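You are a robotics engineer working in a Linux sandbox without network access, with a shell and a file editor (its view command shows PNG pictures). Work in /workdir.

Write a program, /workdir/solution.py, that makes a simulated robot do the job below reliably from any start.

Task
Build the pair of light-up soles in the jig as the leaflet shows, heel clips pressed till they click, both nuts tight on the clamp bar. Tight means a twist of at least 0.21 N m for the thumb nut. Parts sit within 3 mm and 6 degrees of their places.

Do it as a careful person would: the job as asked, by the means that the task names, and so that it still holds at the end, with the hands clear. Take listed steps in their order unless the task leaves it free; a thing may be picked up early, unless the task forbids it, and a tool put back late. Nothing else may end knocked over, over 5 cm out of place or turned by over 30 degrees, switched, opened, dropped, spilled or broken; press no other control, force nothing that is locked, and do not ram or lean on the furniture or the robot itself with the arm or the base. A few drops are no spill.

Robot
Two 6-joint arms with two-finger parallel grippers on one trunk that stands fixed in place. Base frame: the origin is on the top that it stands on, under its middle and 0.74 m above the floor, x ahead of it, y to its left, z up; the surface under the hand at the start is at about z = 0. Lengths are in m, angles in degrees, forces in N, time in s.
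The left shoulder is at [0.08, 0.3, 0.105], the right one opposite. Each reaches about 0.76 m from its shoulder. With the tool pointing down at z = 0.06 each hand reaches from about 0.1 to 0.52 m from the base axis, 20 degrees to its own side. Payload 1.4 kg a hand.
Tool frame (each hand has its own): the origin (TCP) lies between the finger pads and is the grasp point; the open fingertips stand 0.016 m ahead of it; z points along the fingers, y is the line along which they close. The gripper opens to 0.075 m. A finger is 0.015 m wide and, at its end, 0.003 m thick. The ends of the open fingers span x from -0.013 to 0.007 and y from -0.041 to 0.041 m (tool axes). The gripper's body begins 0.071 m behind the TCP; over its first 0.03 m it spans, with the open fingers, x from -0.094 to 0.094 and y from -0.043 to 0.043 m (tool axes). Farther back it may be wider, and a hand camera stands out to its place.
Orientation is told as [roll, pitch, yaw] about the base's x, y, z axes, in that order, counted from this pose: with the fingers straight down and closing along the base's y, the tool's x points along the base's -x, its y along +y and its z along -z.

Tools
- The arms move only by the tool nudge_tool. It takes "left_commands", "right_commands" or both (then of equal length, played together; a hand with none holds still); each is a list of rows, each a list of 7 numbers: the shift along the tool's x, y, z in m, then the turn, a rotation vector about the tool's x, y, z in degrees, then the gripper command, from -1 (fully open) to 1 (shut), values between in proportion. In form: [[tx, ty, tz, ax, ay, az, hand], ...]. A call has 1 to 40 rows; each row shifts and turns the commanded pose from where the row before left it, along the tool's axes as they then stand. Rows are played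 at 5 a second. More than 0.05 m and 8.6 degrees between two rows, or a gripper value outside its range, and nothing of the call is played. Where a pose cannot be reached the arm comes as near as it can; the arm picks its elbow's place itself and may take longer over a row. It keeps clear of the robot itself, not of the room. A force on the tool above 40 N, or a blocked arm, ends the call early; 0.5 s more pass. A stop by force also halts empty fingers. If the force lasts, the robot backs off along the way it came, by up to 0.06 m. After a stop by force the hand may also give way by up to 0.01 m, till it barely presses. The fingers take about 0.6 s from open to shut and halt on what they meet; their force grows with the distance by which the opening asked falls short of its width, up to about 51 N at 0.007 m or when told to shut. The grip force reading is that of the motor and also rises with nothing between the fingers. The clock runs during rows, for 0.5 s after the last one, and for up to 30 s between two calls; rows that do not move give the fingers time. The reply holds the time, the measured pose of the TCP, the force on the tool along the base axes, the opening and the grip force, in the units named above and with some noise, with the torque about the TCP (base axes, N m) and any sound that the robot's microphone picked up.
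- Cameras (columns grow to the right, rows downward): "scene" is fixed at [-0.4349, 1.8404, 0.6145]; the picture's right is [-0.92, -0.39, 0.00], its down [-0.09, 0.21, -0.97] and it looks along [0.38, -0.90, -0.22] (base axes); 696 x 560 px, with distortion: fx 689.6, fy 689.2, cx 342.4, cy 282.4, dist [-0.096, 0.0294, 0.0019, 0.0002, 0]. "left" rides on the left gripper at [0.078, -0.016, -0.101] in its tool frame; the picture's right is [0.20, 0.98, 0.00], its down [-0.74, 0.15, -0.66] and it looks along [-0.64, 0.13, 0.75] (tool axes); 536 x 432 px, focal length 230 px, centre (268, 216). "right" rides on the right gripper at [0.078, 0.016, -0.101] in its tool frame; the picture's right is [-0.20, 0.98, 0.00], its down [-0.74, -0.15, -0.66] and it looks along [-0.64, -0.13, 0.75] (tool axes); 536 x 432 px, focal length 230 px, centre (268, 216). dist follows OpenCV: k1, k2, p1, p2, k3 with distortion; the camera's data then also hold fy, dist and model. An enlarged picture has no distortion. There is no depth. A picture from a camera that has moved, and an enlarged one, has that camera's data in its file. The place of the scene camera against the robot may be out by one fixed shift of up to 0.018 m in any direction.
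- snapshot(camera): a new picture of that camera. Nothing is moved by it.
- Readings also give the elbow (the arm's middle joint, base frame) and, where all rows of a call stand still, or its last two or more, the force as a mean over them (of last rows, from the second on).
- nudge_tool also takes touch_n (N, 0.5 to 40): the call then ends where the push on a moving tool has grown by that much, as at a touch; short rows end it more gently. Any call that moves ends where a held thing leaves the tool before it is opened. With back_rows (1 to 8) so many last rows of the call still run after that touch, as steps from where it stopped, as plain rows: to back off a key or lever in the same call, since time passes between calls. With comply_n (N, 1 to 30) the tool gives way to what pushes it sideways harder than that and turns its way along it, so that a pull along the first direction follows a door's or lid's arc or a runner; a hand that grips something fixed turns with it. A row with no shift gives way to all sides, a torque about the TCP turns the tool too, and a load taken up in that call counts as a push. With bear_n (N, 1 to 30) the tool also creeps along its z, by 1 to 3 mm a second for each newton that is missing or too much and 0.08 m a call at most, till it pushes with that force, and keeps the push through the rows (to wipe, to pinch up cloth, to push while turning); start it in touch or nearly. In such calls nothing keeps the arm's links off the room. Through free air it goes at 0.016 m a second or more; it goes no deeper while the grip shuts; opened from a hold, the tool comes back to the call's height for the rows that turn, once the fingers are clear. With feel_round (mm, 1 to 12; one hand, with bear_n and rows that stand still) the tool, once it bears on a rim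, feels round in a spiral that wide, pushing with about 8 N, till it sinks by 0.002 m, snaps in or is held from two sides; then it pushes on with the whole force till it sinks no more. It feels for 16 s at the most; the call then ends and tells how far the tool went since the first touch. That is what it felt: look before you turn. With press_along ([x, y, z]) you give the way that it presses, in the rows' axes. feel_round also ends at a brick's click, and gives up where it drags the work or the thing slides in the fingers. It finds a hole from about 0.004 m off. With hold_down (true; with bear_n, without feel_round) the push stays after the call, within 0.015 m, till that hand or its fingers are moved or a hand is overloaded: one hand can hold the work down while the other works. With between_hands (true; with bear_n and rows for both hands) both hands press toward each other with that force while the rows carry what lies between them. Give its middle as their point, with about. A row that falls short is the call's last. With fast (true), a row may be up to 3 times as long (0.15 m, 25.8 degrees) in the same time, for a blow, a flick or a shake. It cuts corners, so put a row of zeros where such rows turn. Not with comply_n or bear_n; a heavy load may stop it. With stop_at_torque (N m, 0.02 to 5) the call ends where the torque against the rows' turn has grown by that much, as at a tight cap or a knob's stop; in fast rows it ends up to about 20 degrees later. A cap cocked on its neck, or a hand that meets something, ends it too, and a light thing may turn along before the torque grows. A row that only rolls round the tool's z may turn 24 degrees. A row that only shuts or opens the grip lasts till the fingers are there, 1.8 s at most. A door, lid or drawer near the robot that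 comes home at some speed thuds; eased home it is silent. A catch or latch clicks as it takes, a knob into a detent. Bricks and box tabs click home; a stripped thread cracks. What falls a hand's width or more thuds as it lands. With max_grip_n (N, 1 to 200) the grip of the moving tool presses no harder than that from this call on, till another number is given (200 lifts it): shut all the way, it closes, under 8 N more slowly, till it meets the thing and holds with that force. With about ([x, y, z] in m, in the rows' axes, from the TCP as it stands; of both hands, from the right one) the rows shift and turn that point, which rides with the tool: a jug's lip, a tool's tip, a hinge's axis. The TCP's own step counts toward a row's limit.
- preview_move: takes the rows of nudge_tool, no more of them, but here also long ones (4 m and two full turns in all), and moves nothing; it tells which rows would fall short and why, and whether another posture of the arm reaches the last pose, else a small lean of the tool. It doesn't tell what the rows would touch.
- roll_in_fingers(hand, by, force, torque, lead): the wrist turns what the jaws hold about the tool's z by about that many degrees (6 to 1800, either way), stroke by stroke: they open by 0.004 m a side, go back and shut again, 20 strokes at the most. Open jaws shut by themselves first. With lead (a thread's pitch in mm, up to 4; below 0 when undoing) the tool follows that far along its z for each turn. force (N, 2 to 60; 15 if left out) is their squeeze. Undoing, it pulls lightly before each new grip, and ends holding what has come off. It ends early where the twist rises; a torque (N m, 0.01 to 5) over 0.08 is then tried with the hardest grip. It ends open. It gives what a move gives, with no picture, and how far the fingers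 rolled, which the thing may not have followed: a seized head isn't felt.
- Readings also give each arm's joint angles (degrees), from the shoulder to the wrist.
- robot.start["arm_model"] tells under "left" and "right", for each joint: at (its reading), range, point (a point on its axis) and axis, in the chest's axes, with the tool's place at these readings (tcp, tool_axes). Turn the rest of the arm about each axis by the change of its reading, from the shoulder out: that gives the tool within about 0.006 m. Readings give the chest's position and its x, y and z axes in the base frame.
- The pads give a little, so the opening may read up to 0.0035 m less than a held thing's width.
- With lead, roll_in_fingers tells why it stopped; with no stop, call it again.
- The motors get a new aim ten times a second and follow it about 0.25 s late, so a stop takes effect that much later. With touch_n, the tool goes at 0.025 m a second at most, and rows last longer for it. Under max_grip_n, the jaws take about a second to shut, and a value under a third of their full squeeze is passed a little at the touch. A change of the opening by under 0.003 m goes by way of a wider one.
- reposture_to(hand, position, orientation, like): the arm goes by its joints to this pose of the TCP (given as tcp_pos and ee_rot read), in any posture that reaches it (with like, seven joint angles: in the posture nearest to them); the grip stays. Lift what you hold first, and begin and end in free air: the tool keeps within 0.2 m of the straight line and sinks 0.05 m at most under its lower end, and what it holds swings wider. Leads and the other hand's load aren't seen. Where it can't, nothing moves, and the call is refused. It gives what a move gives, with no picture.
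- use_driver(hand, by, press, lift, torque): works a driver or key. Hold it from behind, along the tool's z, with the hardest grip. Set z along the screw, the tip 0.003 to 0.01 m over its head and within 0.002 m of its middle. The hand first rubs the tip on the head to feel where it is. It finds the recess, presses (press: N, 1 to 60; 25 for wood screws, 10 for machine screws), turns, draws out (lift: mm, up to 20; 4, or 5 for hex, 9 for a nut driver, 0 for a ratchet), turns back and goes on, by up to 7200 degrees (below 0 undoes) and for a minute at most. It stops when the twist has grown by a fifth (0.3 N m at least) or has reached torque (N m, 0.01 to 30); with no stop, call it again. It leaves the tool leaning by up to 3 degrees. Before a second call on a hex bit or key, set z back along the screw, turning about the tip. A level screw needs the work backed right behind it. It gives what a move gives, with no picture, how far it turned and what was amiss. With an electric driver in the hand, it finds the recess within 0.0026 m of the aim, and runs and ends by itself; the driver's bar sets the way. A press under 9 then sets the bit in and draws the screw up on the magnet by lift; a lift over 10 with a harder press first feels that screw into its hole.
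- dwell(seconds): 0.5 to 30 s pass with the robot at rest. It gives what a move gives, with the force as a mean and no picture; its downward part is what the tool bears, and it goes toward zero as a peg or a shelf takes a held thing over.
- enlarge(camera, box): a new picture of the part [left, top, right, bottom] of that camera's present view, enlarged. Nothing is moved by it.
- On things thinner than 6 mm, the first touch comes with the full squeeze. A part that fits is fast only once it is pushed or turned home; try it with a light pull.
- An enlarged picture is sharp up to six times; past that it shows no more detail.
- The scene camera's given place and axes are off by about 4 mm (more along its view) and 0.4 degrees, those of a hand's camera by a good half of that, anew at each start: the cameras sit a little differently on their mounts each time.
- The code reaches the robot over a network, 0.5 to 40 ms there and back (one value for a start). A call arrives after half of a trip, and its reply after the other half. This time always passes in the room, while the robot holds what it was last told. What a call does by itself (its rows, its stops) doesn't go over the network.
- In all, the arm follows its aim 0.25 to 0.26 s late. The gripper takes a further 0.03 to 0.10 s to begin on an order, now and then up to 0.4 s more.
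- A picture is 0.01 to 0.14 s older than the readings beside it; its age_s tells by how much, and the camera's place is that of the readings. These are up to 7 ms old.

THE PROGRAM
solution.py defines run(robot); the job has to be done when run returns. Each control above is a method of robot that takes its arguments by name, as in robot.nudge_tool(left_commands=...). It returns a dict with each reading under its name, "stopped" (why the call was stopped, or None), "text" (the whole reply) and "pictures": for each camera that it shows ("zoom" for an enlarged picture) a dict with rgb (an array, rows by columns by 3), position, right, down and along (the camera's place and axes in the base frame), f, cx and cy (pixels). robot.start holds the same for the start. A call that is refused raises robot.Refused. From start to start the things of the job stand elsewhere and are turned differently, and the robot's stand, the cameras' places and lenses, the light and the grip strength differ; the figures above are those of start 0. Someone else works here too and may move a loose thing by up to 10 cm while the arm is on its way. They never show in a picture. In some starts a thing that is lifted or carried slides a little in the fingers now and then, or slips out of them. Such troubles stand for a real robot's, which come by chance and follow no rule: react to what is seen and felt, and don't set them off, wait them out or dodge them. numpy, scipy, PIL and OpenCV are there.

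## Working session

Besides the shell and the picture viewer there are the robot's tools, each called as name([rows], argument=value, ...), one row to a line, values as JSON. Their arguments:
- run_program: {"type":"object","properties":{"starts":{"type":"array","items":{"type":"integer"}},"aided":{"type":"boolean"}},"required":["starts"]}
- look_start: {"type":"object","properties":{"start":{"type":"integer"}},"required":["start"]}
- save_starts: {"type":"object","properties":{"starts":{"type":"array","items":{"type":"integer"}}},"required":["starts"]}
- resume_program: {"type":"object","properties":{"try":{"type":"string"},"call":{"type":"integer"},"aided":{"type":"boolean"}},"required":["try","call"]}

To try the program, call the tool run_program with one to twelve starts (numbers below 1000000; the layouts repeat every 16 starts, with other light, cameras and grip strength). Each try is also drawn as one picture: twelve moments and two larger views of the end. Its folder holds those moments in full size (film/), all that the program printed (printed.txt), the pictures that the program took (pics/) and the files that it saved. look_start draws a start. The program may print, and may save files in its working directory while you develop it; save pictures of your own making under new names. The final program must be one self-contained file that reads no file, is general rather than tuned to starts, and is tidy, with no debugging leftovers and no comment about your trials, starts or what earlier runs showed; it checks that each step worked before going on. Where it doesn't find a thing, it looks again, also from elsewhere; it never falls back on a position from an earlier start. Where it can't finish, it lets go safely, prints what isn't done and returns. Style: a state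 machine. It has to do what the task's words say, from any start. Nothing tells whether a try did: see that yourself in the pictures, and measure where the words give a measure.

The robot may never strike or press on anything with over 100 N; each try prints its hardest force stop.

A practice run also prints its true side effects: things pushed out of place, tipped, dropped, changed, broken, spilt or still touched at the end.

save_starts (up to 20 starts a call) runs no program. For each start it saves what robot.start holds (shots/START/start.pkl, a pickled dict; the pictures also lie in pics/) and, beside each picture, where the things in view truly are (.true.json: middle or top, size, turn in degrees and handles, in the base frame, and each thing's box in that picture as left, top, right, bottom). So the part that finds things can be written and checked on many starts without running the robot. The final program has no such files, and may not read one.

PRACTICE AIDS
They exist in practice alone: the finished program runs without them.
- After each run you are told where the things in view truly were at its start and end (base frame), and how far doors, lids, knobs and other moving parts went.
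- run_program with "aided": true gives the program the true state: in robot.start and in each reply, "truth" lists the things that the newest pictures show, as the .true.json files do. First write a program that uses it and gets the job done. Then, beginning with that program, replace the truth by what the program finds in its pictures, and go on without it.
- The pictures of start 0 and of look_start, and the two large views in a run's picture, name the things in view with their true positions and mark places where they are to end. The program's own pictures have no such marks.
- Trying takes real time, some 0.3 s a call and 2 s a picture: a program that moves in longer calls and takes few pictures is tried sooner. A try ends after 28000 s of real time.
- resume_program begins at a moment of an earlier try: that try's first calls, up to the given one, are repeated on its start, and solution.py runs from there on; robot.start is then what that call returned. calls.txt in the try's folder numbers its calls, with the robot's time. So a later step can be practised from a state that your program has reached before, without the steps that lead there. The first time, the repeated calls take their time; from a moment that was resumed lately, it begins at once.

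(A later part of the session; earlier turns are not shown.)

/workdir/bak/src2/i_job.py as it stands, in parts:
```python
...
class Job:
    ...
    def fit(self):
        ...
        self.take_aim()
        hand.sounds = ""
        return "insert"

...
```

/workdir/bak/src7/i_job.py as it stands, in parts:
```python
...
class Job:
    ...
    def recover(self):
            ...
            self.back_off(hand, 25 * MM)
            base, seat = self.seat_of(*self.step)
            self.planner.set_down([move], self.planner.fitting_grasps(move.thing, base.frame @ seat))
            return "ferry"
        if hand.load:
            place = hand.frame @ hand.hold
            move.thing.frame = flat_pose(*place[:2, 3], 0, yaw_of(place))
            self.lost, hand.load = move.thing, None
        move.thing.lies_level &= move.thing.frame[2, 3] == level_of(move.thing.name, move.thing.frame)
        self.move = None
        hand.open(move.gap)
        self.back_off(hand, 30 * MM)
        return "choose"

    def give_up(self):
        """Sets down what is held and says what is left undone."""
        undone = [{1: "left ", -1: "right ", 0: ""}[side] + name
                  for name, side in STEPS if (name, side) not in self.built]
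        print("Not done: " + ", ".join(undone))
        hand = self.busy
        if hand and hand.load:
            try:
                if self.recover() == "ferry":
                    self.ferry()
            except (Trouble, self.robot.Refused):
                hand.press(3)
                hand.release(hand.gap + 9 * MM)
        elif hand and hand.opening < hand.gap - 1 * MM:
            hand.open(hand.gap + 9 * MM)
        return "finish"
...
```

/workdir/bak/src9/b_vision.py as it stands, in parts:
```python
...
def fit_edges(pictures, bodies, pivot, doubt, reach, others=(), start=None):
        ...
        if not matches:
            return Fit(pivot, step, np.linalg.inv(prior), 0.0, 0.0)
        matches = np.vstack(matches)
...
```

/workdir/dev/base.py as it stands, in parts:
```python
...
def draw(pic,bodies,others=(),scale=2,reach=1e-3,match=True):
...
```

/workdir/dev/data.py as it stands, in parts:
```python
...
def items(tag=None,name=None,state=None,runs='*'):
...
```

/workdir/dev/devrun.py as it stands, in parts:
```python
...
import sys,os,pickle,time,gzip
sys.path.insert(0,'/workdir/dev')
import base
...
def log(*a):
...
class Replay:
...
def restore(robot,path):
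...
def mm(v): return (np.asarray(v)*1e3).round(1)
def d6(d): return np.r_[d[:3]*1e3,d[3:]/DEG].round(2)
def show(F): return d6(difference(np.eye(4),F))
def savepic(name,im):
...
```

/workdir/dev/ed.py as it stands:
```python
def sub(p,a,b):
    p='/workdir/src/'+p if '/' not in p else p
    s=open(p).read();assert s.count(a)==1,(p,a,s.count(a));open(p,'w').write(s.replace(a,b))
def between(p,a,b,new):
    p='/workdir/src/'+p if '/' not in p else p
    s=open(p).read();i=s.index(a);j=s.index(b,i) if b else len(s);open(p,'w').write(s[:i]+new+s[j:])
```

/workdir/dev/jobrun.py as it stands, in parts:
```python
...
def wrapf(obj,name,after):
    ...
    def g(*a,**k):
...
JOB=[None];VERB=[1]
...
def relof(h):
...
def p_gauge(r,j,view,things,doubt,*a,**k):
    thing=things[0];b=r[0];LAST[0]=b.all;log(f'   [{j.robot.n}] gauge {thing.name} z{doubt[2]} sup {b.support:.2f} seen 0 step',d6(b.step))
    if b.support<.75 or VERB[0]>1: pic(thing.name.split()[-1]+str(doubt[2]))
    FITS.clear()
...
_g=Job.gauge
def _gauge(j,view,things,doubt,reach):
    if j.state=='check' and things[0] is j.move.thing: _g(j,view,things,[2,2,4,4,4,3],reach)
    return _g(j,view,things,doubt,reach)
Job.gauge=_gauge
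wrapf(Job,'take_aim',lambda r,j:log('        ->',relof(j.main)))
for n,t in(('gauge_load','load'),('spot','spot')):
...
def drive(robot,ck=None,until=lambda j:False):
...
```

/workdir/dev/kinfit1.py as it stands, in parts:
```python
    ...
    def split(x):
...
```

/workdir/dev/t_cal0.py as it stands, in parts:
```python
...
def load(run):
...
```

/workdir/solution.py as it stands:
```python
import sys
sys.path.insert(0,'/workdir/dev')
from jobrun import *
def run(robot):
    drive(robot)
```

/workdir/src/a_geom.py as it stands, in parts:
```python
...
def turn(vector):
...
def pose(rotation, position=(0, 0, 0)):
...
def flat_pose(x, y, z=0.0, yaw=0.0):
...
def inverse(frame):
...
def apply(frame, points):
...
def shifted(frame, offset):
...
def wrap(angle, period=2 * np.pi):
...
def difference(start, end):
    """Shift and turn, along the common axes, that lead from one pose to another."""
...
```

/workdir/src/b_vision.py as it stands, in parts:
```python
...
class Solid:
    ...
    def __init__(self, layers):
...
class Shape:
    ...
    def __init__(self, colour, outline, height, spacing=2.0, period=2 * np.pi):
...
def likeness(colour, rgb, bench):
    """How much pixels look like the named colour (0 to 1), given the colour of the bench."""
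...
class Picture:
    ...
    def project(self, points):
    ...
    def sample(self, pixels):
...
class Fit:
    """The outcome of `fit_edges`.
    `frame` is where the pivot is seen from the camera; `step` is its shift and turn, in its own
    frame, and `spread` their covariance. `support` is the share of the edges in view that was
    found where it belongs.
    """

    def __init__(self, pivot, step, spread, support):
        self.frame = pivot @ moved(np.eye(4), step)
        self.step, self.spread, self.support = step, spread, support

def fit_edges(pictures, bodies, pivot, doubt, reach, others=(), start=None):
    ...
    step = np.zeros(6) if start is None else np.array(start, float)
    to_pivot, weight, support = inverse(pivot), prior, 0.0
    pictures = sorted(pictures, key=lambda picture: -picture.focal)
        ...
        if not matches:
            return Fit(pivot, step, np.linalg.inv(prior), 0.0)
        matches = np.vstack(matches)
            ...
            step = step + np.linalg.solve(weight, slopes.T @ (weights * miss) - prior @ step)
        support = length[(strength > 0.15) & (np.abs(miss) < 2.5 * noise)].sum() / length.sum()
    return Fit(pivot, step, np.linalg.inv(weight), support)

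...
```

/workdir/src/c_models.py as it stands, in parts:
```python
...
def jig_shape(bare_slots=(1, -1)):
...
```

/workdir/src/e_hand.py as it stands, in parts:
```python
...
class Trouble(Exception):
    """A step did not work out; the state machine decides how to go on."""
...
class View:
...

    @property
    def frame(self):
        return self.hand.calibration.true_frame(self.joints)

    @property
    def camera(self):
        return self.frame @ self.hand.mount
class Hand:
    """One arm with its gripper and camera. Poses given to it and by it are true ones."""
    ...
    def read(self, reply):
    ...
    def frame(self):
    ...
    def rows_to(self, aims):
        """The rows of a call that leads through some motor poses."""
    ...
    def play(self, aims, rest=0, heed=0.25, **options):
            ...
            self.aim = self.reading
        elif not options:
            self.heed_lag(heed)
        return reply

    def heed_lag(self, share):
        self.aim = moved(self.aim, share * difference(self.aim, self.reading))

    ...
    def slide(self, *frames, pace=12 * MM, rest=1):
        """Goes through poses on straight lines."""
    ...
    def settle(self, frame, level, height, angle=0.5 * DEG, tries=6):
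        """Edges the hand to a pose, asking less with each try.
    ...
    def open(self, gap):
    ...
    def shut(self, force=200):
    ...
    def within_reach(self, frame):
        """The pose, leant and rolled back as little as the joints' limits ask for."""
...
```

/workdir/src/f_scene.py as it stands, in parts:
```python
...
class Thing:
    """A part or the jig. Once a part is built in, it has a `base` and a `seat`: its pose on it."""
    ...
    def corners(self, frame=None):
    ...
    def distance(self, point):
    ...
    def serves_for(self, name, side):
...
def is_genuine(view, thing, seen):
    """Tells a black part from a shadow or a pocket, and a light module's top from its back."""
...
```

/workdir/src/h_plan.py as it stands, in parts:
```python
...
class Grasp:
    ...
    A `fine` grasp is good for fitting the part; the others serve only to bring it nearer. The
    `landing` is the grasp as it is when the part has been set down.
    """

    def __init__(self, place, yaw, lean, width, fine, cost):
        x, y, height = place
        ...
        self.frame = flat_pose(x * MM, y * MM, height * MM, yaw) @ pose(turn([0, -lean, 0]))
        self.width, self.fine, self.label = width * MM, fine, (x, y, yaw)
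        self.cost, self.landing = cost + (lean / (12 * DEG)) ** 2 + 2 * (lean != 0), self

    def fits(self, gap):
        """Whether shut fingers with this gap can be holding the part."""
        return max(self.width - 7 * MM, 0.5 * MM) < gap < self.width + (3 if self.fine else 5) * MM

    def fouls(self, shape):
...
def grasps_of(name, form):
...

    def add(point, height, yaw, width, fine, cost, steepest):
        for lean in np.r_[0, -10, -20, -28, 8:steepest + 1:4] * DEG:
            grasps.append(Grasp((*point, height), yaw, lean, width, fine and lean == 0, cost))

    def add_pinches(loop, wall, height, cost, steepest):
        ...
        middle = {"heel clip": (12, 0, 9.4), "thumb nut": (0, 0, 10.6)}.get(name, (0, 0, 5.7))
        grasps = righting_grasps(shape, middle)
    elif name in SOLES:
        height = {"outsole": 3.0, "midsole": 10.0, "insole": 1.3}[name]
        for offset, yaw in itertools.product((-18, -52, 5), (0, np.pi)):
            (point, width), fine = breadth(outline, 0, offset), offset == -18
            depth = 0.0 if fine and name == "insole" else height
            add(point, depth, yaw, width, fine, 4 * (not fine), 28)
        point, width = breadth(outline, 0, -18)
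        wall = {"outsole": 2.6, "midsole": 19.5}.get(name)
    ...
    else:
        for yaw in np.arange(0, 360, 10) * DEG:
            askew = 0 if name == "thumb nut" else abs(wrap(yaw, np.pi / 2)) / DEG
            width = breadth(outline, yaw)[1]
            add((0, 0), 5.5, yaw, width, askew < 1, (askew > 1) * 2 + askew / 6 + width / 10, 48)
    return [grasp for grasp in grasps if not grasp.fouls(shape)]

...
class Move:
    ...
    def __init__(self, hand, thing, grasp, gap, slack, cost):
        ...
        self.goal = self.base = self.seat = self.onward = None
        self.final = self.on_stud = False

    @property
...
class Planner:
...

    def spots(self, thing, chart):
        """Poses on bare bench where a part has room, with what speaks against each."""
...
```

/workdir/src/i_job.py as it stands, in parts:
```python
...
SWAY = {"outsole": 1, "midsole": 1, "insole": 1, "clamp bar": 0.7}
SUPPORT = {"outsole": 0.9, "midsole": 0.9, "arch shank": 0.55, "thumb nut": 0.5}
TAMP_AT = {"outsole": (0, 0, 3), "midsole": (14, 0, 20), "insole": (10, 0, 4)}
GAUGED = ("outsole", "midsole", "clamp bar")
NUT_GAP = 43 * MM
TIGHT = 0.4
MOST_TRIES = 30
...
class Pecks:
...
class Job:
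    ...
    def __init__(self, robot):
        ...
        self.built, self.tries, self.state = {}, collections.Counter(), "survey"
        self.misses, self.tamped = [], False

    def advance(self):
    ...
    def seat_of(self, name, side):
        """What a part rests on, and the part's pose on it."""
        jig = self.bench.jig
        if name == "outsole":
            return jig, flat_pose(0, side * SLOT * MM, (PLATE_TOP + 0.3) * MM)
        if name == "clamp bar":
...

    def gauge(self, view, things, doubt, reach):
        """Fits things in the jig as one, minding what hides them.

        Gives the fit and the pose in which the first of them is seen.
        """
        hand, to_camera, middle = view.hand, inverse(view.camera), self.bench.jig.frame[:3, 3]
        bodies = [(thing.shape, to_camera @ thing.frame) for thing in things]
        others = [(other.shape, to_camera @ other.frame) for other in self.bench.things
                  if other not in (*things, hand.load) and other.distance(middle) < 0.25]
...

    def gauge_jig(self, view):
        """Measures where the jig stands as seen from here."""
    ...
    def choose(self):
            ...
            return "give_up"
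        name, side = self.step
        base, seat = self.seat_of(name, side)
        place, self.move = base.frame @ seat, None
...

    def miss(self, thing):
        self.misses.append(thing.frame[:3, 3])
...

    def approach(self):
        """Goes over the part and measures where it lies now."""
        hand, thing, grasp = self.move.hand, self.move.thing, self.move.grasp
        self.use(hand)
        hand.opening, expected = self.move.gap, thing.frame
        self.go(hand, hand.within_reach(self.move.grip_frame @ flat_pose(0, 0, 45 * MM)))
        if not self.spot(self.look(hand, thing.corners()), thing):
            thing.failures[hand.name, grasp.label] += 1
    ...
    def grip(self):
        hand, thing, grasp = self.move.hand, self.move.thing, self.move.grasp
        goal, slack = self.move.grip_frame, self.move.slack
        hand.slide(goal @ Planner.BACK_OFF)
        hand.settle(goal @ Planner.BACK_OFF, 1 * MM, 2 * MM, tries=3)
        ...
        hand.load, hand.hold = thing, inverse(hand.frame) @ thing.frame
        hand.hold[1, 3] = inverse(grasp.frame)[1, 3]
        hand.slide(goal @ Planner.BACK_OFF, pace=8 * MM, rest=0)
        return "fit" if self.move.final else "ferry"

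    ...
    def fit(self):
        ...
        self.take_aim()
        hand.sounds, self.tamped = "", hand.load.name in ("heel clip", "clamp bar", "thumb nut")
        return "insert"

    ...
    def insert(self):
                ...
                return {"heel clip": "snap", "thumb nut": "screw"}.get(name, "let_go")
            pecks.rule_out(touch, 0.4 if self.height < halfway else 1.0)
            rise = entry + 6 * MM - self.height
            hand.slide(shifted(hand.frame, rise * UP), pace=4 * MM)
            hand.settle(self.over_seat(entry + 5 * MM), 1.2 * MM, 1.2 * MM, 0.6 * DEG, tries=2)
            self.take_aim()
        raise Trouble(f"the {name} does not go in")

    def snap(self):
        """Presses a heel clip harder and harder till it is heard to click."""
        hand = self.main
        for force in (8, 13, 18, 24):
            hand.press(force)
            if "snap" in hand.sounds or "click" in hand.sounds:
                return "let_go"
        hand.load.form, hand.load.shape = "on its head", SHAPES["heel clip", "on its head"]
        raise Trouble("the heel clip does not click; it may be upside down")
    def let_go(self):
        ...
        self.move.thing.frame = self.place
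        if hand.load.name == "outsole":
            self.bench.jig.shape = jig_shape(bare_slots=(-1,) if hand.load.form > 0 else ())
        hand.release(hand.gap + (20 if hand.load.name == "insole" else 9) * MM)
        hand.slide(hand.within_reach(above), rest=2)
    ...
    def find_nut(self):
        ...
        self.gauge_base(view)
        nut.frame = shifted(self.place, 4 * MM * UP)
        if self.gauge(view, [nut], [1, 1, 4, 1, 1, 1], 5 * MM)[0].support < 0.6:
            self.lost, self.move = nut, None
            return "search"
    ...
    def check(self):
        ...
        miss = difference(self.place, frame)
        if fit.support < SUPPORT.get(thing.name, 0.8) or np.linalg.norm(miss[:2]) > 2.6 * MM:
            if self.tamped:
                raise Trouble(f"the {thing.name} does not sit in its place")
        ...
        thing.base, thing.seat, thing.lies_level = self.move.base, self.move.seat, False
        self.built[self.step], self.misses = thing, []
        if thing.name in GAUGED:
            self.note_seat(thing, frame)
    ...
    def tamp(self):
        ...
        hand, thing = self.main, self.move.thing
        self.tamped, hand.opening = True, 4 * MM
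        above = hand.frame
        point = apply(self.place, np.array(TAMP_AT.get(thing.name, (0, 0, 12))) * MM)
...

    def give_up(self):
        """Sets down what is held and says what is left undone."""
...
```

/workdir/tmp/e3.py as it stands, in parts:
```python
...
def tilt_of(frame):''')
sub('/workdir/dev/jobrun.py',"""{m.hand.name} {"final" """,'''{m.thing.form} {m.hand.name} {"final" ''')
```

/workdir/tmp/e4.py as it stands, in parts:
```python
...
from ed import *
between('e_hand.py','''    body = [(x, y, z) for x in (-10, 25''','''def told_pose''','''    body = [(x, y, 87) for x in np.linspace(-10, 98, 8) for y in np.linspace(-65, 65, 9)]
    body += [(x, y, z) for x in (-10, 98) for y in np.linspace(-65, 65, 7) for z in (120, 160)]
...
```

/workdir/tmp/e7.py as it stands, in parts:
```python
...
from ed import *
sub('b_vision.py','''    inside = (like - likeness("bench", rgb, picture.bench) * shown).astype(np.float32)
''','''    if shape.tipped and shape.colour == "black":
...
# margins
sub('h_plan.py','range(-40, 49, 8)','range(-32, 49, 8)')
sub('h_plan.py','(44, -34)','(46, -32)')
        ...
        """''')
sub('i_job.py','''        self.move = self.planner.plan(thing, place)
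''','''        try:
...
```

```bash
cd /workdir && cp -r src bak/src10 && python3 - <<'E'
import sys;sys.path.insert(0,'/workdir/dev')
from ed import *
B='b_vision.py'
sub(B,'''    frame, and `spread` their covariance. `support` is the share of the edges in view that was
    found where it belongs.
''','''    frame, and `spread` their covariance. `support` is the share of the edges in view that was
    found where it belongs, and `in_colour` the share that also has the body's colour beside it.
''')
sub(B,'def __init__(self, pivot, step, spread, support):','def __init__(self, pivot, step, spread, support, in_colour):')
sub(B,'self.step, self.spread, self.support = step, spread, support','self.step, self.spread, self.support, self.in_colour = step, spread, support, in_colour')
sub(B,'to_pivot, weight, support = inverse(pivot), prior, 0.0','to_pivot, weight = inverse(pivot), prior')
sub(B,'return Fit(pivot, step, np.linalg.inv(prior), 0.0)','return Fit(pivot, step, np.linalg.inv(prior), 0.0, 0.0)')
sub(B,'''        support = length[(strength > 0.15) & (np.abs(miss) < 2.5 * noise)].sum() / length.sum()
    return Fit(pivot, step, np.linalg.inv(weight), support)''','''    shares = length * (np.abs(miss) < 2.5 * noise) / length.sum()
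    return Fit(pivot, step, np.linalg.inv(weight),
               shares[strength > 0.15].sum(), shares[strength > 0.3].sum())''')
E
cat > dev/t_col.py <<'E'
import sys,glob,re;sys.path.insert(0,'/workdir/dev')
from jobrun import *
import devrun,jobrun
jobrun.log=lambda *a:None;jobrun.pic=lambda t:None
os.chdir('/workdir/tmp/off')
P=collections.defaultdict(list);N=collections.defaultdict(list)
for run in sys.argv[1:]:
    R=Replay(run)
    for ck in sorted(glob.glob(f'/workdir/runs/{run}/ck_*_check.pkl'),key=lambda s:int(s.split('ck_')[1].split('_')[0])):
        R.n=int(ck.split('ck_')[1].split('_')[0])
        r,j=restore(R,ck);JOB[0]=j;j.state='x';h=j.main;t=j.move.thing
        for x in j.hands: x.__dict__.setdefault('bench_colour',x.__dict__.get('bench'))
        v=j.look(h,t.corners());j.gauge_base(v);t.frame=j.place
        f=j.gauge(v,[t],[1.5,1.5,.4,.2,.2,1.5],3*MM)[0];P[t.name].append((f.support,f.in_colour))
        name,side=j.step
        t.base,t.seat=j.move.base,j.move.seat;j.built[j.step]=t
        nxt={'midsole':'light module','light module':'gel pad','gel pad':'arch shank','arch shank':'heel clip','outsole':'midsole','heel clip':'insole'}.get(name)
        for nm,sd in [(nxt,side)]*bool(nxt)+[('outsole',-1)]*((name,side)==('outsole',1))+[('thumb nut',1)]*(name=='clamp bar')+[('clamp bar',0)]*((name,side)==('insole',-1)):
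            b,s=j.seat_of(nm,sd);o=Thing(nm,sd if nm in SOLES else 0,b.frame@s)
            f=j.gauge(v,[o],[3,3,3,6,6,4],5*MM)[0];N[nm].append((f.support,f.in_colour))
for k in ORDER:
    p,n=np.array(P[k]),np.array(N[k]) if N[k] else np.zeros((1,2))
    print(k.ljust(13),'pos sup min %.2f col min %.2f med %.2f'%(p[:,0].min(),p[:,1].min(),np.median(p[:,1])),'| neg sup max %.2f med %.2f col max %.2f med %.2f'%(n[:,0].max(),np.median(n[:,0]),n[:,1].max(),np.median(n[:,1])),len(p))
E
(python3 dev/t_col.py 039_start{109,110,111,113,114,116,117} 037_start10{0,1,2} > tmp/c1.txt 2>&1 &  python3 dev/t_col.py 037_start10{3,4,5,6,7} 034_start{88,89,90,91,92} > tmp/c2.txt 2>&1; wait); cat tmp/c1.txt tmp/c2.txt
```

```text
outsole       pos sup min 1.00 col min 1.00 med 1.00 | neg sup max 0.16 med 0.10 col max 0.00 med 0.00 20
midsole       pos sup min 0.98 col min 0.98 med 1.00 | neg sup max 0.27 med 0.23 col max 0.05 med 0.02 20
light module  pos sup min 0.94 col min 0.82 med 0.96 | neg sup max 1.00 med 0.99 col max 0.00 med 0.00 20
gel pad       pos sup min 0.92 col min 0.91 med 0.96 | neg sup max 1.00 med 1.00 col max 0.00 med 0.00 20
arch shank    pos sup min 0.61 col min 0.61 med 0.87 | neg sup max 1.00 med 0.99 col max 0.69 med 0.57 20
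heel clip     pos sup min 0.84 col min 0.78 med 0.88 | neg sup max 0.33 med 0.28 col max 0.00 med 0.00 20
insole        pos sup min 0.94 col min 0.92 med 0.96 | neg sup max 0.68 med 0.64 col max 0.38 med 0.06 20
clamp bar     pos sup min 0.93 col min 0.93 med 0.99 | neg sup max 0.12 med 0.08 col max 0.00 med 0.00 10
thumb nut     pos sup min 0.97 col min 0.86 med 0.92 | neg sup max 0.70 med 0.44 col max 0.43 med 0.28 19
outsole       pos sup min 0.99 col min 0.99 med 1.00 | neg sup max 0.11 med 0.09 col max 0.00 med 0.00 20
midsole       pos sup min 0.99 col min 0.99 med 1.00 | neg sup max 0.28 med 0.24 col max 0.08 med 0.03 20
light module  pos sup min 0.92 col min 0.87 med 0.97 | neg sup max 1.00 med 0.99 col max 0.00 med 0.00 20
gel pad       pos sup min 0.91 col min 0.90 med 0.96 | neg sup max 1.00 med 0.99 col max 0.00 med 0.00 20
arch shank    pos sup min 0.47 col min 0.47 med 0.83 | neg sup max 1.00 med 0.99 col max 0.68 med 0.63 22
heel clip     pos sup min 0.92 col min 0.86 med 0.89 | neg sup max 0.36 med 0.30 col max 0.00 med 0.00 20
insole        pos sup min 0.78 col min 0.73 med 0.97 | neg sup max 0.68 med 0.64 col max 0.34 med 0.03 22
clamp bar     pos sup min 0.94 col min 0.94 med 0.99 | neg sup max 0.13 med 0.10 col max 0.00 med 0.00 10
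thumb nut     pos sup min 0.98 col min 0.89 med 0.94 | neg sup max 0.54 med 0.00 col max 0.47 med 0.00 20
```

```bash
cd /workdir && cat > dev/t_col2.py <<'E'
import sys,glob,re;sys.path.insert(0,'/workdir/dev')
from jobrun import *
import devrun,jobrun
jobrun.log=lambda *a:None;jobrun.pic=lambda t:None
os.chdir('/workdir/tmp/off')
def face(v,t,fr):
    pic=v.pictures[0];sh=t.shape;loop=np.vstack([sh.outline*s for s in(.3,.6)])
    px=pic.project(apply(inverse(v.camera)@fr,np.c_[loop,np.full(len(loop),11.4)]*MM));rgb=pic.sample(px[None])
    return likeness('black',rgb,pic.bench).mean(),np.median(rgb[...,1])/pic.bench[1]
ims=[]
for run in sys.argv[1:]:
    R=Replay(run);out=[]
    for ck in sorted(glob.glob(f'/workdir/runs/{run}/ck_*_check.pkl'),key=lambda s:int(s.split('ck_')[1].split('_')[0])):
        R.n=int(ck.split('ck_')[1].split('_')[0])
        r,j=restore(R,ck);JOB[0]=j;j.state='x';h=j.main;t=j.move.thing
        if t.name not in('gel pad','arch shank'): continue
        for x in j.hands: x.__dict__.setdefault('bench_colour',x.__dict__.get('bench'))
        v=j.look(h,t.corners());j.gauge_base(v)
        b,s=j.seat_of('arch shank',j.step[1]);o=Thing('arch shank',0,b.frame@s)
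        out.append(('-+'[t.name=='arch shank'])+'%.2f/%.2f'%face(v,o,o.frame))
    print(run,*out)
E
(python3 dev/t_col2.py 039_start{109,110,111,113,114,116,117} 037_start10{0,1,2} > tmp/c1.txt 2>&1 &  python3 dev/t_col2.py 037_start10{3,4,5,6,7} 034_start{88,89,90,91,92} > tmp/c2.txt 2>&1; wait); cat tmp/c1.txt tmp/c2.txt
```

```text
039_start109 -0.47/0.57 -0.42/0.49 +0.74/0.28 +1.00/0.49
039_start110 -0.34/0.60 -0.33/0.54 +1.00/0.41 +1.00/0.49
039_start111 -0.25/0.56 -0.12/0.52 +1.00/0.42 +1.00/0.48
039_start113 -0.32/0.72 -0.28/0.70 +1.00/0.39 +1.00/0.34
039_start114 -0.29/0.58 -0.12/0.85 +1.00/0.28 +1.00/0.33
039_start116 -0.22/0.59 -0.00/1.41 +0.99/0.40 +0.99/0.49
039_start117 -0.00/1.17 -0.17/0.76 +1.00/0.37 +1.00/0.35
037_start100 -0.46/0.60 -0.00/1.45 +1.00/0.40 +1.00/0.48
037_start101 -0.00/1.16 -0.21/0.75 +1.00/0.39 +1.00/0.35
037_start102 -0.38/0.63 -0.18/0.74 +1.00/0.40 +1.00/0.35
037_start103 -0.28/0.57 -0.23/0.59 +1.00/0.43 +1.00/0.40 +1.00/0.47
037_start104 -0.00/1.21 -0.19/0.56 +1.00/0.41 +1.00/0.39 +1.00/0.47
037_start105 -0.31/0.60 -0.32/0.53 +1.00/0.41 +1.00/0.50
037_start106 -0.54/0.56 -0.00/1.40 +1.00/0.42 +0.70/0.30
037_start107 -0.52/0.58 -0.04/1.22 +1.00/0.39 +1.00/0.46
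034_start88 -0.00/1.20 -0.17/0.54 +0.99/0.37 +1.00/0.47
034_start89 -0.15/0.64 -0.18/0.53 +0.99/0.41 +0.99/0.47
034_start90 -0.33/0.52 -0.00/1.39 +1.00/0.39 +0.91/0.26
034_start91 -0.52/0.60 -0.05/1.29 +1.00/0.40 +1.00/0.45
034_start92 -0.51/0.58 -0.40/0.51 +1.00/0.41 +1.00/0.44
```

```bash
cd /workdir && awk '/^== approach \(.insole., -1\)/{f=1} f{print} /^== recover/{if(f)exit}' runs/039_start116/log.txt | sed -E 's/ +/ /g; s/seen 0 //' | cut -c1-150 | grep -v 'gauge\|heed\|settled' | head -40;  python3 dev/st.py $(ls runs | grep -E '^03[379]_') insole | awk '{print $2}' | tr '\n' ' '
```

```text
== approach ('insole', -1) [635] t=984 -1 right final thing [ 285.87 -556.81 18. 0. 0. 4.19] grasp [-18. -1.06 0. 0. 0. 0. ] gap 68.3
 [638] spot n=1 sup 0.97 step [-2.05 -0.79 0.42 -0.32 0.17 -0.14] 
== grip ('insole', -1) [638] t=992 
 [643] r {'max_grip_n': 200} at [ 266.7 -560.48 17.54 -0.08 -0.1 4.17] F [-0.9 0.4 0.6] T 0.02 gap 49.9 
== fit ('insole', -1) [644] t=1001 
 [647] load n=1 sup 0.95 step [ 1.21 -0.06 0.62 -0.07 -0.01 0.21] 
 -> rel [ 2.9 -1.97 30.37 -0.11 -0.17 0.22]
 [650] load n=1 sup 0.93 step [ 0.02 -0.01 -0. -0.25 0.22 -0.07] 
 -> rel [ 0.82 -0.7 7.47 -0.38 0.18 0.11]
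== insert ('insole', -1) [650] t=1009 
 [654] r {'bear_n': 4} rel [-0.19 0.23 2.96 0.12 -0.1 0.02] F [ 0.7 -0.1 3.8] T 0.02 gap 49.9 
 [655] r {'bear_n': 4} rel [-0.34 -0.28 2.83 -0.25 -0.31 -0.39] F [-1.1 0.6 4.3] T -0.06 gap 49.9 
 [656] r {'bear_n': 4} rel [-0.24 -0.38 2.83 -0.25 -0.31 -0.39] F [1. 1.2 5. ] T -0.08 gap 49.9 
 [660] load n=1 sup 0.95 step [ 0.05 -0.02 -0.04 -0.15 0.05 0.02] 
 -> rel [-0.33 0.28 8.87 -0.18 0.14 0.31]
 [667] r {'bear_n': 4} rel [ 1.75 0.14 3.12 0.24 -0.44 0.02] F [0.2 0. 3.4] T 0.05 gap 49.9 
 [668] r {'bear_n': 4} rel [ 1.73 -0.38 3.13 -0.03 -0.94 -0.19] F [-1.4 0.6 5.3] T 0.01 gap 49.7 
 [669] r {'bear_n': 4} rel [ 1.73 -0.38 3.13 -0.03 -0.94 -0.19] F [-0.7 0.6 4.6] T 0.01 gap 49.7 
 [673] load n=1 sup 0.93 step [ 0.05 -0.01 -0.06 -0.09 -0.27 -0.01] 
 -> rel [ 0.1 -0.11 8.76 0.07 -0.1 0.3 ]
 [675] r {'bear_n': 4} rel [ 0.21 0.09 3.09 0.09 -0.3 -0.1 ] F [0.9 0.4 3.9] T -0.01 gap 49.7 
 [676] r {'bear_n': 4} rel [ 0.33 -0.32 3.14 0.09 -0.4 -0.1 ] F [-1.4 0.4 4.9] T -0.02 gap 49.7 
 [677] r {'bear_n': 4} rel [ 0.23 -0.21 3.14 0.09 -0.4 -0.1 ] F [-0.6 0.1 3.8] T 0.01 gap 49.7 
 [681] load n=1 sup 0.95 step [ 0.03 0. -0.02 -0.08 0.1 -0. ] 
 -> rel [-0.34 -0.34 9.06 -0.2 0.3 -0.02]
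 [683] r {'bear_n': 4} rel [-1.54 -0.44 3.95 0.01 0.01 -0.02] F [0.4 0.8 3.3] T -0.01 gap 49.7 
 [684] r {'bear_n': 4} rel [-2. 0.25 3.04 0.12 -0.18 -0.12] F [-0.4 0.2 3.4] T -0.04 gap 49.7 
 [685] r {'bear_n': 4} rel [-1.9 0.25 2.94 0.12 -0.18 -0.12] F [0.2 0.2 4.8] T 0.01 gap 49.7 
 [689] load n=1 sup 0.94 step [-0.04 0.03 0.25 0.09 1.15 0.02] 
 -> rel [0.39 1.03 9.15 0.32 1.07 0.2 ]
 [692] r {'bear_n': 4} rel [-0.44 -1.9 4.43 0.07 -0.13 -0.1 ] F [1.3 0.3 4.8] T 0.03 gap 49.7 
 [693] r {'bear_n': 4} rel [ 0.45 -1.63 4.54 -0. -0.61 -0.41] F [-0.3 0.5 4.9] T -0.06 gap 49.7 
 [694] r {'bear_n': 4} rel [ 0.45 -1.52 4.54 0. -0.61 -0.41] F [-1.6 0.5 4.2] T -0.01 gap 49.7 
 [699] load n=1 sup 0.94 step [ 0.04 -0.01 -0.02 -0.09 -0.03 0.03] 
 -> rel [ 0.64 -0.22 7.6 -0.11 0.1 -0.01]
 [703] r {'bear_n': 4} rel [-0.11 1.49 3.67 0.1 0.01 -0.1 ] F [ 0.7 -0.2 3.5] T -0.03 gap 49.7 
 [704] r {'bear_n': 4} rel [ 0.22 0.76 3.24 -0.19 -0.19 -0.01] F [-0.8 -0.6 5.4] T -0.02 gap 49.7 
 [705] r {'bear_n': 4} rel [ 0.22 0.76 3.24 -0.19 -0.19 -0.01] F [-0.1 -0.2 4.9] T -0.01 gap 49.7 
 [709] load n=8 sup 0.91 step [-0.03 0.02 0.07 0.07 0.39 -0.04] 
 -> rel [-0.53 0.92 8.66 -0.02 0.67 0.2 ]
insole 1.9 2.4 2.4 0.1 0.1 0.7 0.2 -0.1 0.7 1.9 0.2 0.6 0.0 0.3 0.5 1.2 0.0 1.9 -0.1 0.2 2.8 0.8 -0.2 0.4 0.1 1.4 1.3 0.4 -0.4 1.1 0.4 0.6 0.9 0.0 0.4 0.8 0.3 0.8 1.4 0.4 0.2 0.5 0.5 3.0>2.8 1.4 1.3 -0.3 
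```

```bash
cd /workdir && python3 - <<'E'
import sys;sys.path.insert(0,'/workdir/dev')
from ed import *
H='e_hand.py';P='h_plan.py';J='i_job.py'
sub(H,'''        elif not options:
            self.heed_lag(heed)
        return reply
''','''        elif not options:
            self.heed_lag(heed)
        if self.load and "left the tool" in (reply["stopped"] or ""):
            raise Trouble(f"the {self.load.name} has slipped from the {self.name} hand")
        return reply
''')
sub(H,'''    @property
    def foot(self):''','''    @property
    def heard_click(self):
        return "snap" in self.sounds or "click" in self.sounds

    @property
    def foot(self):''')

sub(P,'''    `landing` is the grasp as it is when the part has been set down.
''','''    `landing` is the grasp as it is when the part has been set down. A part that is gripped askew
    may turn in the fingers till it is only `narrowest` wide.
''')
sub(P,'''        self.width, self.fine, self.label = width * MM, fine, (x, y, yaw)
''','''        self.width, self.narrowest = width * MM, min(width, narrowest) * MM
        self.fine, self.label = fine, (x, y, yaw)
''')
sub(P,'def __init__(self, place, yaw, lean, width, fine, cost):','def __init__(self, place, yaw, lean, width, fine, cost, narrowest=np.inf):')
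sub(P,'''        return max(self.width - 7 * MM, 0.5 * MM) < gap < self.width + (3 if self.fine else 5) * MM
''','''        widest = self.width + (3 if self.fine else 5) * MM
        return max(self.narrowest - 7 * MM, 0.5 * MM) < gap < widest
''')
sub(P,'''    def add(point, height, yaw, width, fine, cost, steepest):
        for lean in np.r_[0, -10, -20, -28, 8:steepest + 1:4] * DEG:
            grasps.append(Grasp((*point, height), yaw, lean, width, fine and lean == 0, cost))
''','''    def add(point, height, yaw, width, fine, cost, steepest, narrowest=np.inf):
        for lean in np.r_[0, -10, -20, -28, 8:steepest + 1:4] * DEG:
            grasps.append(
                Grasp((*point, height), yaw, lean, width, fine and lean == 0, cost, narrowest))

    def add_all_round(point, height, yaws):
        for yaw in yaws:
            askew = 0 if shape.period < 20 * DEG else abs(wrap(yaw, np.pi / 2)) / DEG
            width = breadth(outline, yaw)[1]
            add(point, height, yaw, width, askew < 1 and not shape.tipped,
                (askew > 1) * 2 + askew / 6 + width / 10, 48,
                np.ptp(outline, axis=0).min() if askew > 1 else width)
''')
sub(P,'''        grasps = righting_grasps(shape, middle)
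''','''        grasps = righting_grasps(shape, middle)
        yaws = np.arange(0, 360, 15) * DEG
        if name != "heel clip":
            add_all_round((0, 0), max(shape.height / MM / 2 - 4, 2.5), yaws)
        elif form != "on its head":
            across = np.abs(np.sin(yaws)) > 0.6
            add_all_round((0, 0), max(apply(shape.lie, (-18, 0, 9.4))[2] - 6, 1.5), yaws[across])
''')
sub(P,'''        for yaw in np.arange(0, 360, 10) * DEG:
            askew = 0 if name == "thumb nut" else abs(wrap(yaw, np.pi / 2)) / DEG
            width = breadth(outline, yaw)[1]
            add((0, 0), 5.5, yaw, width, askew < 1, (askew > 1) * 2 + askew / 6 + width / 10, 48)
''','''        add_all_round((0, 0), 5.5, np.arange(0, 360, 10) * DEG)
''')
sub(P,'''        self.final = self.on_stud = False
''','''        self.final, self.on_stud, self.presses = False, False, 0
''')
sub(P,'''    def spots(self, thing, chart):''','''    def revisit(self, thing, place):
        """The move by which the main hand would have put a part on its place."""
        goals = self.fitting_grasps(thing, place)
        grasp = min(goals, key=lambda grasp: np.abs(difference(goals[grasp], thing.frame)[5]))
        move = Move(self.main, thing, grasp, min(grasp.width + 18 * MM, WIDE_OPEN), 0.0, 0.0)
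        move.goal, move.final = goals[grasp], True
        return move

    def spots(self, thing, chart):''')

sub(J,'''SUPPORT = {"outsole": 0.9, "midsole": 0.9, "arch shank": 0.55, "thumb nut": 0.5}''','''SUPPORT = {"outsole": 0.9, "midsole": 0.9, "arch shank": 0.55, "heel clip": 0.6, "thumb nut": 0.5}''')
sub(J,'''        self.misses, self.tamped = [], False
''','''        self.misses, self.tamped, self.inspected = [], False, False
''')
sub(J,'''        jig = self.bench.jig
        stack = [thing''','''        jig = self.bench.jig
        jig.shape = jig_shape(tuple(side for side in (1, -1) if self.is_slot_bare(side)))
        stack = [thing''')
sub(J,'''    def gauge_jig(self, view):''','''    def is_slot_bare(self, side):
        slot = apply(self.bench.jig.frame, (0, side * SLOT * MM, 0))
        return all(thing.distance(slot) > CLOSE_BY for thing in self.bench.things
                   if thing.name == "outsole" and thing is not self.main.load)

    def gauge_jig(self, view):''')
sub(J,'NUT_GAP = 43 * MM\n','CLOSE_BY = 25 * MM\nNUT_GAP = 43 * MM\n')
sub(J,'''        if hand.load.name == "outsole":
            self.bench.jig.shape = jig_shape(bare_slots=(-1,) if hand.load.form > 0 else ())
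''','')
between(J,'''        name, side = self.step
        base, seat = self.seat_of(name, side)''','    def miss(self, thing):','''        base, seat = self.seat_of(*self.step)
        middle, self.move = (base.frame @ seat)[:3, 3], None
        loose = [thing for thing in self.bench.things
                 if thing.serves_for(*self.step) and not thing.base]
        thing = self.lost or min(loose, key=lambda thing: thing.distance(middle), default=None)
        if not thing:
            return "search"
        if thing.distance(middle) < CLOSE_BY and not (self.inspected or thing.shape.tipped):
            self.prepare(self.planner.revisit, thing)
            return "inspect"
        if self.lost or self.is_phantom(thing):
            self.lost = thing
            return "search"
        self.prepare(self.planner.plan, thing)
        return "approach"

    def prepare(self, plan, thing):
        """Makes a plan for a part the present move."""
        base, seat = self.seat_of(*self.step)
        try:
            self.move = None
            self.move = plan(thing, base.frame @ seat)
        except Trouble:
            self.miss(thing)
            raise
        self.move.base, self.move.seat = base, inverse(base.frame) @ self.move.goal

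''')
sub(J,'''    def approach(self):
        """Goes over the part and measures where it lies now."""
        hand, thing, grasp = self.move.hand, self.move.thing, self.move.grasp
        self.use(hand)
        hand.opening, expected = self.move.gap, thing.frame
        self.go(hand, hand.within_reach(self.move.grip_frame @ flat_pose(0, 0, 45 * MM)))
''','''    def hover(self, frame):
        """Brings the open hand of the present move over one of its poses."""
        hand = self.move.hand
        self.use(hand)
        hand.opening = self.move.gap
        self.go(hand, hand.within_reach(frame @ flat_pose(0, 0, 45 * MM)))

    def approach(self):
        """Goes over the part and measures where it lies now."""
        hand, thing, grasp = self.move.hand, self.move.thing, self.move.grasp
        expected = thing.frame
        self.hover(self.move.grip_frame)
''')
sub(J,'''        goal, slack = self.move.grip_frame, self.move.slack
''','''        goal, slack, self.inspected = self.move.grip_frame, self.move.slack, False
''')
sub(J,'''        hand.hold[1, 3] = inverse(grasp.frame)[1, 3]
''','''        hand.hold[1, 3] = inverse(grasp.frame)[1, 3]
        hand.sounds, self.tamped = "", thing.name in ("heel clip", "clamp bar", "thumb nut")
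''')
sub(J,'''        hand.sounds, self.tamped = "", hand.load.name in ("heel clip", "clamp bar", "thumb nut")
''','''        hand.sounds = ""
''')
sub(J,'''            pecks.rule_out(touch, 0.4 if self.height < halfway else 1.0)
            rise = entry + 6 * MM - self.height
            hand.slide(shifted(hand.frame, rise * UP), pace=4 * MM)
            hand.settle(self.over_seat(entry + 5 * MM), 1.2 * MM, 1.2 * MM, 0.6 * DEG, tries=2)
            self.take_aim()
        raise Trouble(f"the {name} does not go in")
''','''            pecks.rule_out(touch, 0.4 if self.height < halfway else 1.0)
            self.aim_anew()
        raise Trouble(f"the {name} does not go in")

    def aim_anew(self):
        hand, above = self.main, (ENTRY[self.move.thing.name][0] + 5) * MM
        hand.slide(shifted(hand.frame, (above + 1 * MM - self.height) * UP), pace=4 * MM)
        hand.settle(self.over_seat(above), 1.2 * MM, 1.2 * MM, 0.6 * DEG, tries=2)
        self.take_aim()
''')
sub(J,'''            if "snap" in hand.sounds or "click" in hand.sounds:
                return "let_go"
''','''            if hand.heard_click:
                return "let_go"
        self.move.presses += 1
        if self.move.presses < 3:
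            self.aim_anew()
            return "insert"
''')
sub(J,'''        if fit.support < SUPPORT.get(thing.name, 0.8) or np.linalg.norm(miss[:2]) > 2.6 * MM:
''','''        if (fit.support < SUPPORT.get(thing.name, 0.8) or fit.in_colour < 0.35
                or np.linalg.norm(miss[:2]) > 2.6 * MM):
''')
sub(J,'''        self.built[self.step], self.misses = thing, []
''','''        self.built[self.step], self.misses, self.inspected = thing, [], False
''')
sub(J,'''        self.tamped, hand.opening = True, 4 * MM
''','''        self.tamped, self.inspected, hand.opening = True, False, 4 * MM
''')
sub(J,'''    def give_up(self):''','''    def find_on_place(self, view, thing):
        """The pose of a part that lies in its place, on the rim or half in; None if it does not."""
        entry, sightings = ENTRY[thing.name][0], []
        pitch, roll = np.minimum(entry / np.ptp(thing.shape.outline, axis=0), 20 * DEG)
        for height, *tilt in ((0, 0, 0), (1, 0, 0), (0.5, roll, 0), (0.5, -roll, 0),
                              (0.5, 0, pitch), (0.5, 0, -pitch)):
            guess = self.place @ pose(turn([*tilt, 0]), height * entry * MM * UP)
            fit, frame = self.gauge(view, [thing], [3, 3, 2, 4, 4, 4], 4 * MM, guess)
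            if is_genuine(view, thing, inverse(view.frame) @ frame):
                sightings.append((fit.in_colour + 0.03 * (height == 0), frame))
        merit, frame = max(sightings, key=lambda sighting: sighting[0], default=(0, None))
        return frame if merit > 0.58 else None

    def inspect(self):
        """Looks how a part has come to lie over its place, and takes it up again if it is not in."""
        hand, thing = self.main, self.move.thing
        self.inspected, hand.hold = True, inverse(self.move.grasp.frame)
        self.hover(self.over_seat(0))
        view = self.look(hand, thing.corners(self.place))
        self.gauge_base(view)
        frame = self.find_on_place(view, thing)
        if frame is None:
            return "choose"
        thing.frame, thing.lies_level, self.lost = frame, False, None
        miss, proud = difference(self.place, frame), ENTRY[thing.name][1] * (not self.tamped)
        if thing.name in ("heel clip", "thumb nut"):
            is_in = hand.heard_click
        else:
            is_in = np.linalg.norm(miss[:2]) < 3 * MM and miss[2] < max(proud, 2) * MM
        if is_in:
            return "check"
        self.prepare(self.planner.plan, thing)
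        self.hover(self.move.grip_frame)
        return "grip"

    def give_up(self):''')
sub(J,'''    def gauge(self, view, things, doubt, reach):
        """Fits things in the jig as one, minding what hides them.

        Gives the fit and the pose in which the first of them is seen.
        """''','''    def gauge(self, view, things, doubt, reach, guess=None):
        """Fits things in the jig as one, minding what hides them.

        Gives the fit and the pose in which the first of them is seen; `guess` is where to begin.
        """''')
sub(J,'''        bodies = [(thing.shape, to_camera @ thing.frame) for thing in things]
''','''        shift = np.eye(4) if guess is None else guess @ inverse(things[0].frame)
        bodies = [(thing.shape, to_camera @ shift @ thing.frame) for thing in things]
''')
sub(J,'''        nut.frame = shifted(self.place, 4 * MM * UP)
        if self.gauge(view, [nut], [1, 1, 4, 1, 1, 1], 5 * MM)[0].support < 0.6:
''','''        nut.frame = shifted(self.place, 4 * MM * UP)
        if self.gauge(view, [nut], [1, 1, 4, 1, 1, 1], 5 * MM)[0].in_colour < 0.55:
''')
p='/workdir/dev/jobrun.py';s=open(p).read()
s=s.replace('def _gauge(j,view,things,doubt,reach):','def _gauge(j,view,things,doubt,reach,*a):').replace('return _g(j,view,things,doubt,reach)','return _g(j,view,things,doubt,reach,*a)')
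s=s.replace("sup {b.support:.2f} seen 0 step',d6(b.step))\n    if b.support<.75 or VERB[0]>1: pic(thing","sup {b.support:.2f} seen {b.in_colour*100:.0f} step',d6(b.step))\n    if b.support<.75 and j.state!='inspect' or VERB[0]>1: pic(thing")
s=s.replace("wrapf(Job,'take_aim'","""def p_on(r,j,view,thing):
    log('   ONPLACE',None if r is None else show(inverse(j.place)@r))
    ims=[draw(p,[] if r is None else [(thing.shape,inverse(view.camera)@r)],[],scale=1.5) for p in view.pictures[-1:]]
    savepic(f'v{j.robot.n:04d}_on',np.hstack([cv2.resize(i,(536,432)) for i in ims]))
wrapf(Job,'find_on_place',p_on)
wrapf(Job,'take_aim'""")
open(p,'w').write(s)
E
python3 dev/lint.py; cd dev; time python3 -c "
from base import *
for k,v in GRASPS.items(): print(k,len(v),sum(g.fine for g in v),end='; ')"; grep -n "def draw" -A14 base.py; cd ..; python3 tmp/u1.py | grep -v '\-180.0' | head -20
```

```text
unused def run
i_job.py 620         """Looks how a part has come to lie over its place, and takes it up again if it is not in."""
('heel clip', 0) 299 2; ('clamp bar', 0) 80 2; ('thumb nut', 0) 540 36; ('light module', 0) 540 4; ('arch shank', 0) 540 4; ('gel pad', 0) 540 4; ('outsole', 1) 177 2; ('midsole', 1) 86 2; ('insole', 1) 60 2; ('outsole', -1) 175 2; ('midsole', -1) 86 2; ('insole', -1) 60 2; ('light module', 'on its end') 389 0; ('light module', 'on its side') 389 0; ('arch shank', 'on its end') 389 0; ('arch shank', 'on its side') 389 0; ('gel pad', 'on its end') 269 0; ('gel pad', 'on its side') 389 0; ('light module', 'on its head') 408 0; ('heel clip', 'on its back') 75 0; ('heel clip', 'on its ends') 193 0; ('heel clip', 'on its head') 24 0; ('thumb nut', 'on its rim') 386 0; ('thumb nut', 'on its head') 648 0; 9:def draw(pic,bodies,others=(),scale=2,reach=1e-3,match=True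):
10-    im=pic.rgb.astype('f4');im[pic.free==0]*=0.6;im[pic.free==0,2]+=40
11-    im=cv2.resize(im.clip(0,255).astype('u1'),None,fx=scale,fy=scale,interpolation=cv2.INTER_CUBIC)
12-    e=visible_edges(bodies,others);p=pic.project(e[:,:3]);ok=pic.shows(p,4);e=e[ok];p=p[ok]
13-    if len(e)==0: return im
14-    f,a,s=pic.match_edges(e,reach)
15-    for q,ss in zip(p,s):
16-        c=tuple(int(round(v*16)) for v in (q+.5)*scale-.5)
17-        cv2.circle(im,c,14,(0,255,0) if ss>.15 else (255,0,0),-1,cv2.LINE_AA,4)
18-    return im
0 [ 395.5  -455.16    0.      0.      0.     -0.5 ] 1.0 True
on its rim [587.1  238.59   0.     0.     0.    78.7 ] 0.882267227893365 True
[('left', array([0.054, 0.302, 0.   ])), ('right', array([ 0.06, -0.3 ,  0.  ]))] right
[-5.24 19.54 29.69] 7.3 0.04851347345756416 0.04851347345756416
[-7.33 27.35 29.4 ] 13.9 None None
[-3.93  9.48 44.88] -6.3 0.045725966012919526 0.045725966012919526
[-7.85 18.96 44.53] -4.7 0.045725966012919526 0.045725966012919526
[-10.99  26.53  44.08] -4.0 0.045725966012919526 0.045725966012919526
[-5.24  9.07 59.84] -22.9 0.041183390452809734 0.041183390452809734
[-10.47  18.13  59.37] -21.9 0.041183390452809734 0.041183390452809734
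[-14.65  25.37  58.76] -21.9 0.041183390452809734 0.041183390452809734
[-6.54  8.53 74.8 ] -39.8 0.0372719645874741 0.0372719645874741
[-13.08  17.05  74.19] -39.4 0.0372719645874741 0.0372719645874741
[-18.3   23.85  73.41] -39.6 0.0372719645874741 0.0372719645874741
[ 0.  0. 90.] -57.1 0.034 0.034
[-7.85  7.85 89.75] -56.9 0.034 0.034
[-15.69  15.69  89.  ] -56.9 0.034 0.034
[-21.95  21.95  88.04] -57.0 0.034 0.034
[  0.   0. 105.] -52.5 0.03728718923718602 0.03728718923718602
[ -9.16   7.03 104.7 ] -51.8 0.03728718923718602 0.03728718923718602
real	0m5.131s
user	0m5.127s
sys	0m0.167s
```

```bash
cd /workdir && python3 - <<'E'
import sys;sys.path.insert(0,'/workdir/dev')
from ed import *
J='i_job.py'
sub(J,'''        hand.sounds, self.tamped = "", thing.name in ("heel clip", "clamp bar", "thumb nut")
''','''        self.tamped = thing.name in ("heel clip", "clamp bar", "thumb nut")
''')
sub(J,'''        self.built[self.step], self.misses, self.inspected = thing, [], False
''','''        self.built[self.step], self.misses, self.inspected, hand.sounds = thing, [], False, ""
''')
sub(J,'"""Looks how a part has come to lie over its place, and takes it up again if it is not in."""','"""Looks how a part has come to lie over its place; takes it up again if it is not in."""')
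E
cat > tmp/u2.py <<'E'
import sys;sys.path.insert(0,'/workdir/dev')
from jobrun import *
os.chdir('/workdir/tmp/off')
Hand.clears_itself=lambda h,f: np.linalg.norm((f@[0,0,.13,1])[:2]-h.foot[:2])>.16
run='039_start116'
r,j=restore(Replay(run,905),f'/workdir/runs/{run}/ck_905_choose.pkl');j.inspected=False
t=[t for t in j.bench.things if t.name=='thumb nut' and t.shape.tipped][0]
for yaw in range(0,360,30):
    t.frame=flat_pose(.587,.2386,0,(78.7+yaw)*DEG);t0=time.time()
    try:
        j.prepare(j.planner.plan,t);m=j.move
        print(yaw,m.hand.name,show(m.grasp.frame),mm(m.grasp.width),m.grasp.landing is m.grasp,show(m.goal)[[0,1,5]],round(time.time()-t0,1))
    except Trouble as e: print(yaw,e)
E
python3 tmp/u2.py
cat > dev/x_seat.py <<'E'
"""lets parts slip just over their seats"""
from jobrun import *
def run(robot,P=0.8):
    seed=int(abs(robot.start['left_tcp_pos'][0]*1e4+robot.start['right_tcp_pos'][2]*1e5+robot.start['left_ft_force'][0]*1e3));rng=np.random.default_rng(seed)
    done=set();insert=Job.insert
    def insert2(j):
        if j.step in done: return insert(j)
        done.add(j.step)
        if rng.random()>P: return insert(j)
        h=j.main;entry=ENTRY[j.move.thing.name][0]*MM
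        z=rng.choice([1,3,6,15,25])*MM;off=rng.normal(size=2)*rng.choice([.7,1.5,3])*MM
        g=j.over_seat(entry+z)@flat_pose(*off)
        h.slide(g,pace=.005);h.settle(g,.001,.001,.01,tries=2)
        log('   INJ',j.step,relof(h))
        rows=h.rows_to([h.aim]*2);key=h.name+'_commands'
        for r in rows[key]: r[6]=float(max(-1,1-2*(h.gap+.008)/WIDE_OPEN))
        h.read(h.robot.nudge_tool(**rows))
        load,h.load=h.load,None
        if z<8*MM: h.opening=h.gap;h.slide(shifted(h.frame,(.012+.008*(load.name in('heel clip','midsole','thumb nut')))*UP))
        h.shut();h.load=load
        if j.move.grasp.fits(h.gap): log('   (still held)')
        raise Trouble(f'injected drop {j.step}')
    Job.insert=insert2
    base.print=lambda *a:(log('!!',*a),None if 'injected' in a[0] else print(*a))
    drive(robot)
E
cat > dev/seatsm.sh <<'E'
#!/bin/bash
for r in "$@"; do echo "### $r"; grep -E 'INJ|ONPLACE|^!!|^END|still held|^== (search|tamp|check|grip|inspect)' /workdir/runs/$r/log.txt | grep -v injected | awk '/INJ/{on=1;printf "\n"} on{printf "%s ",$0} /^== check/{}' | sed -E 's/ +/ /g; s/== ([a-z]+) \(.([a-z ]+)., (-?[01])\) \[[0-9]+\] t=[0-9]+/\1/g; s/([0-9]\.[0-9])[0-9]/\1/g' | cut -c1-${W:-330}; echo; done
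E
chmod +x dev/seatsm.sh; echo "import sys;sys.path.insert(0,'/workdir/dev');from x_seat import run" > solution.py
```

```text
0 left [  0.     0.    10.53 -15.69 -15.69 -89.  ] 16.0 True [332.  52. -45.] 3.2
30 left [ 0.97  0.   10.85  0.   24.    0.  ] 29.1 False [284.  52. -60.] 1.4
60 left [  0.03   0.    11.44  61.56  -0.   169.14] 29.1 False [ 284.   52. -150.] 1.2
90 left [  0.03   0.    11.44  61.56  -0.   169.14] 29.1 False [ 284.   52. -150.] 1.2
120 left [  0.03   0.    11.44  61.56  -0.   169.14] 29.1 False [ 284.   52. -150.] 1.2
150 left [ 0.97  0.   10.85  0.   24.    0.  ] 29.1 False [284.  52. -60.] 1.1
180 left [  0.     0.    10.53  15.69 -15.69  89.  ] 16.0 True [ 284.   52. -150.] 2.0
210 left [  4.23  -0.    10.85 -37.42   0.   176.07] 29.1 True [ 284.   52. -150.] 2.4
240 left [  4.23   0.    10.85   0.   -24.     0.  ] 29.1 True [268.  52. -30.] 3.0
270 left [  4.23   0.    10.85   0.   -24.     0.  ] 29.1 True [268.  52. -30.] 2.8
300 left [  4.23   0.    10.85   0.   -24.     0.  ] 29.1 True [268.  52. -30.] 2.8
330 left [  0.     0.    10.53 -18.82 -18.82 -88.56] 16.0 True [284.  68. 150.] 2.7
```

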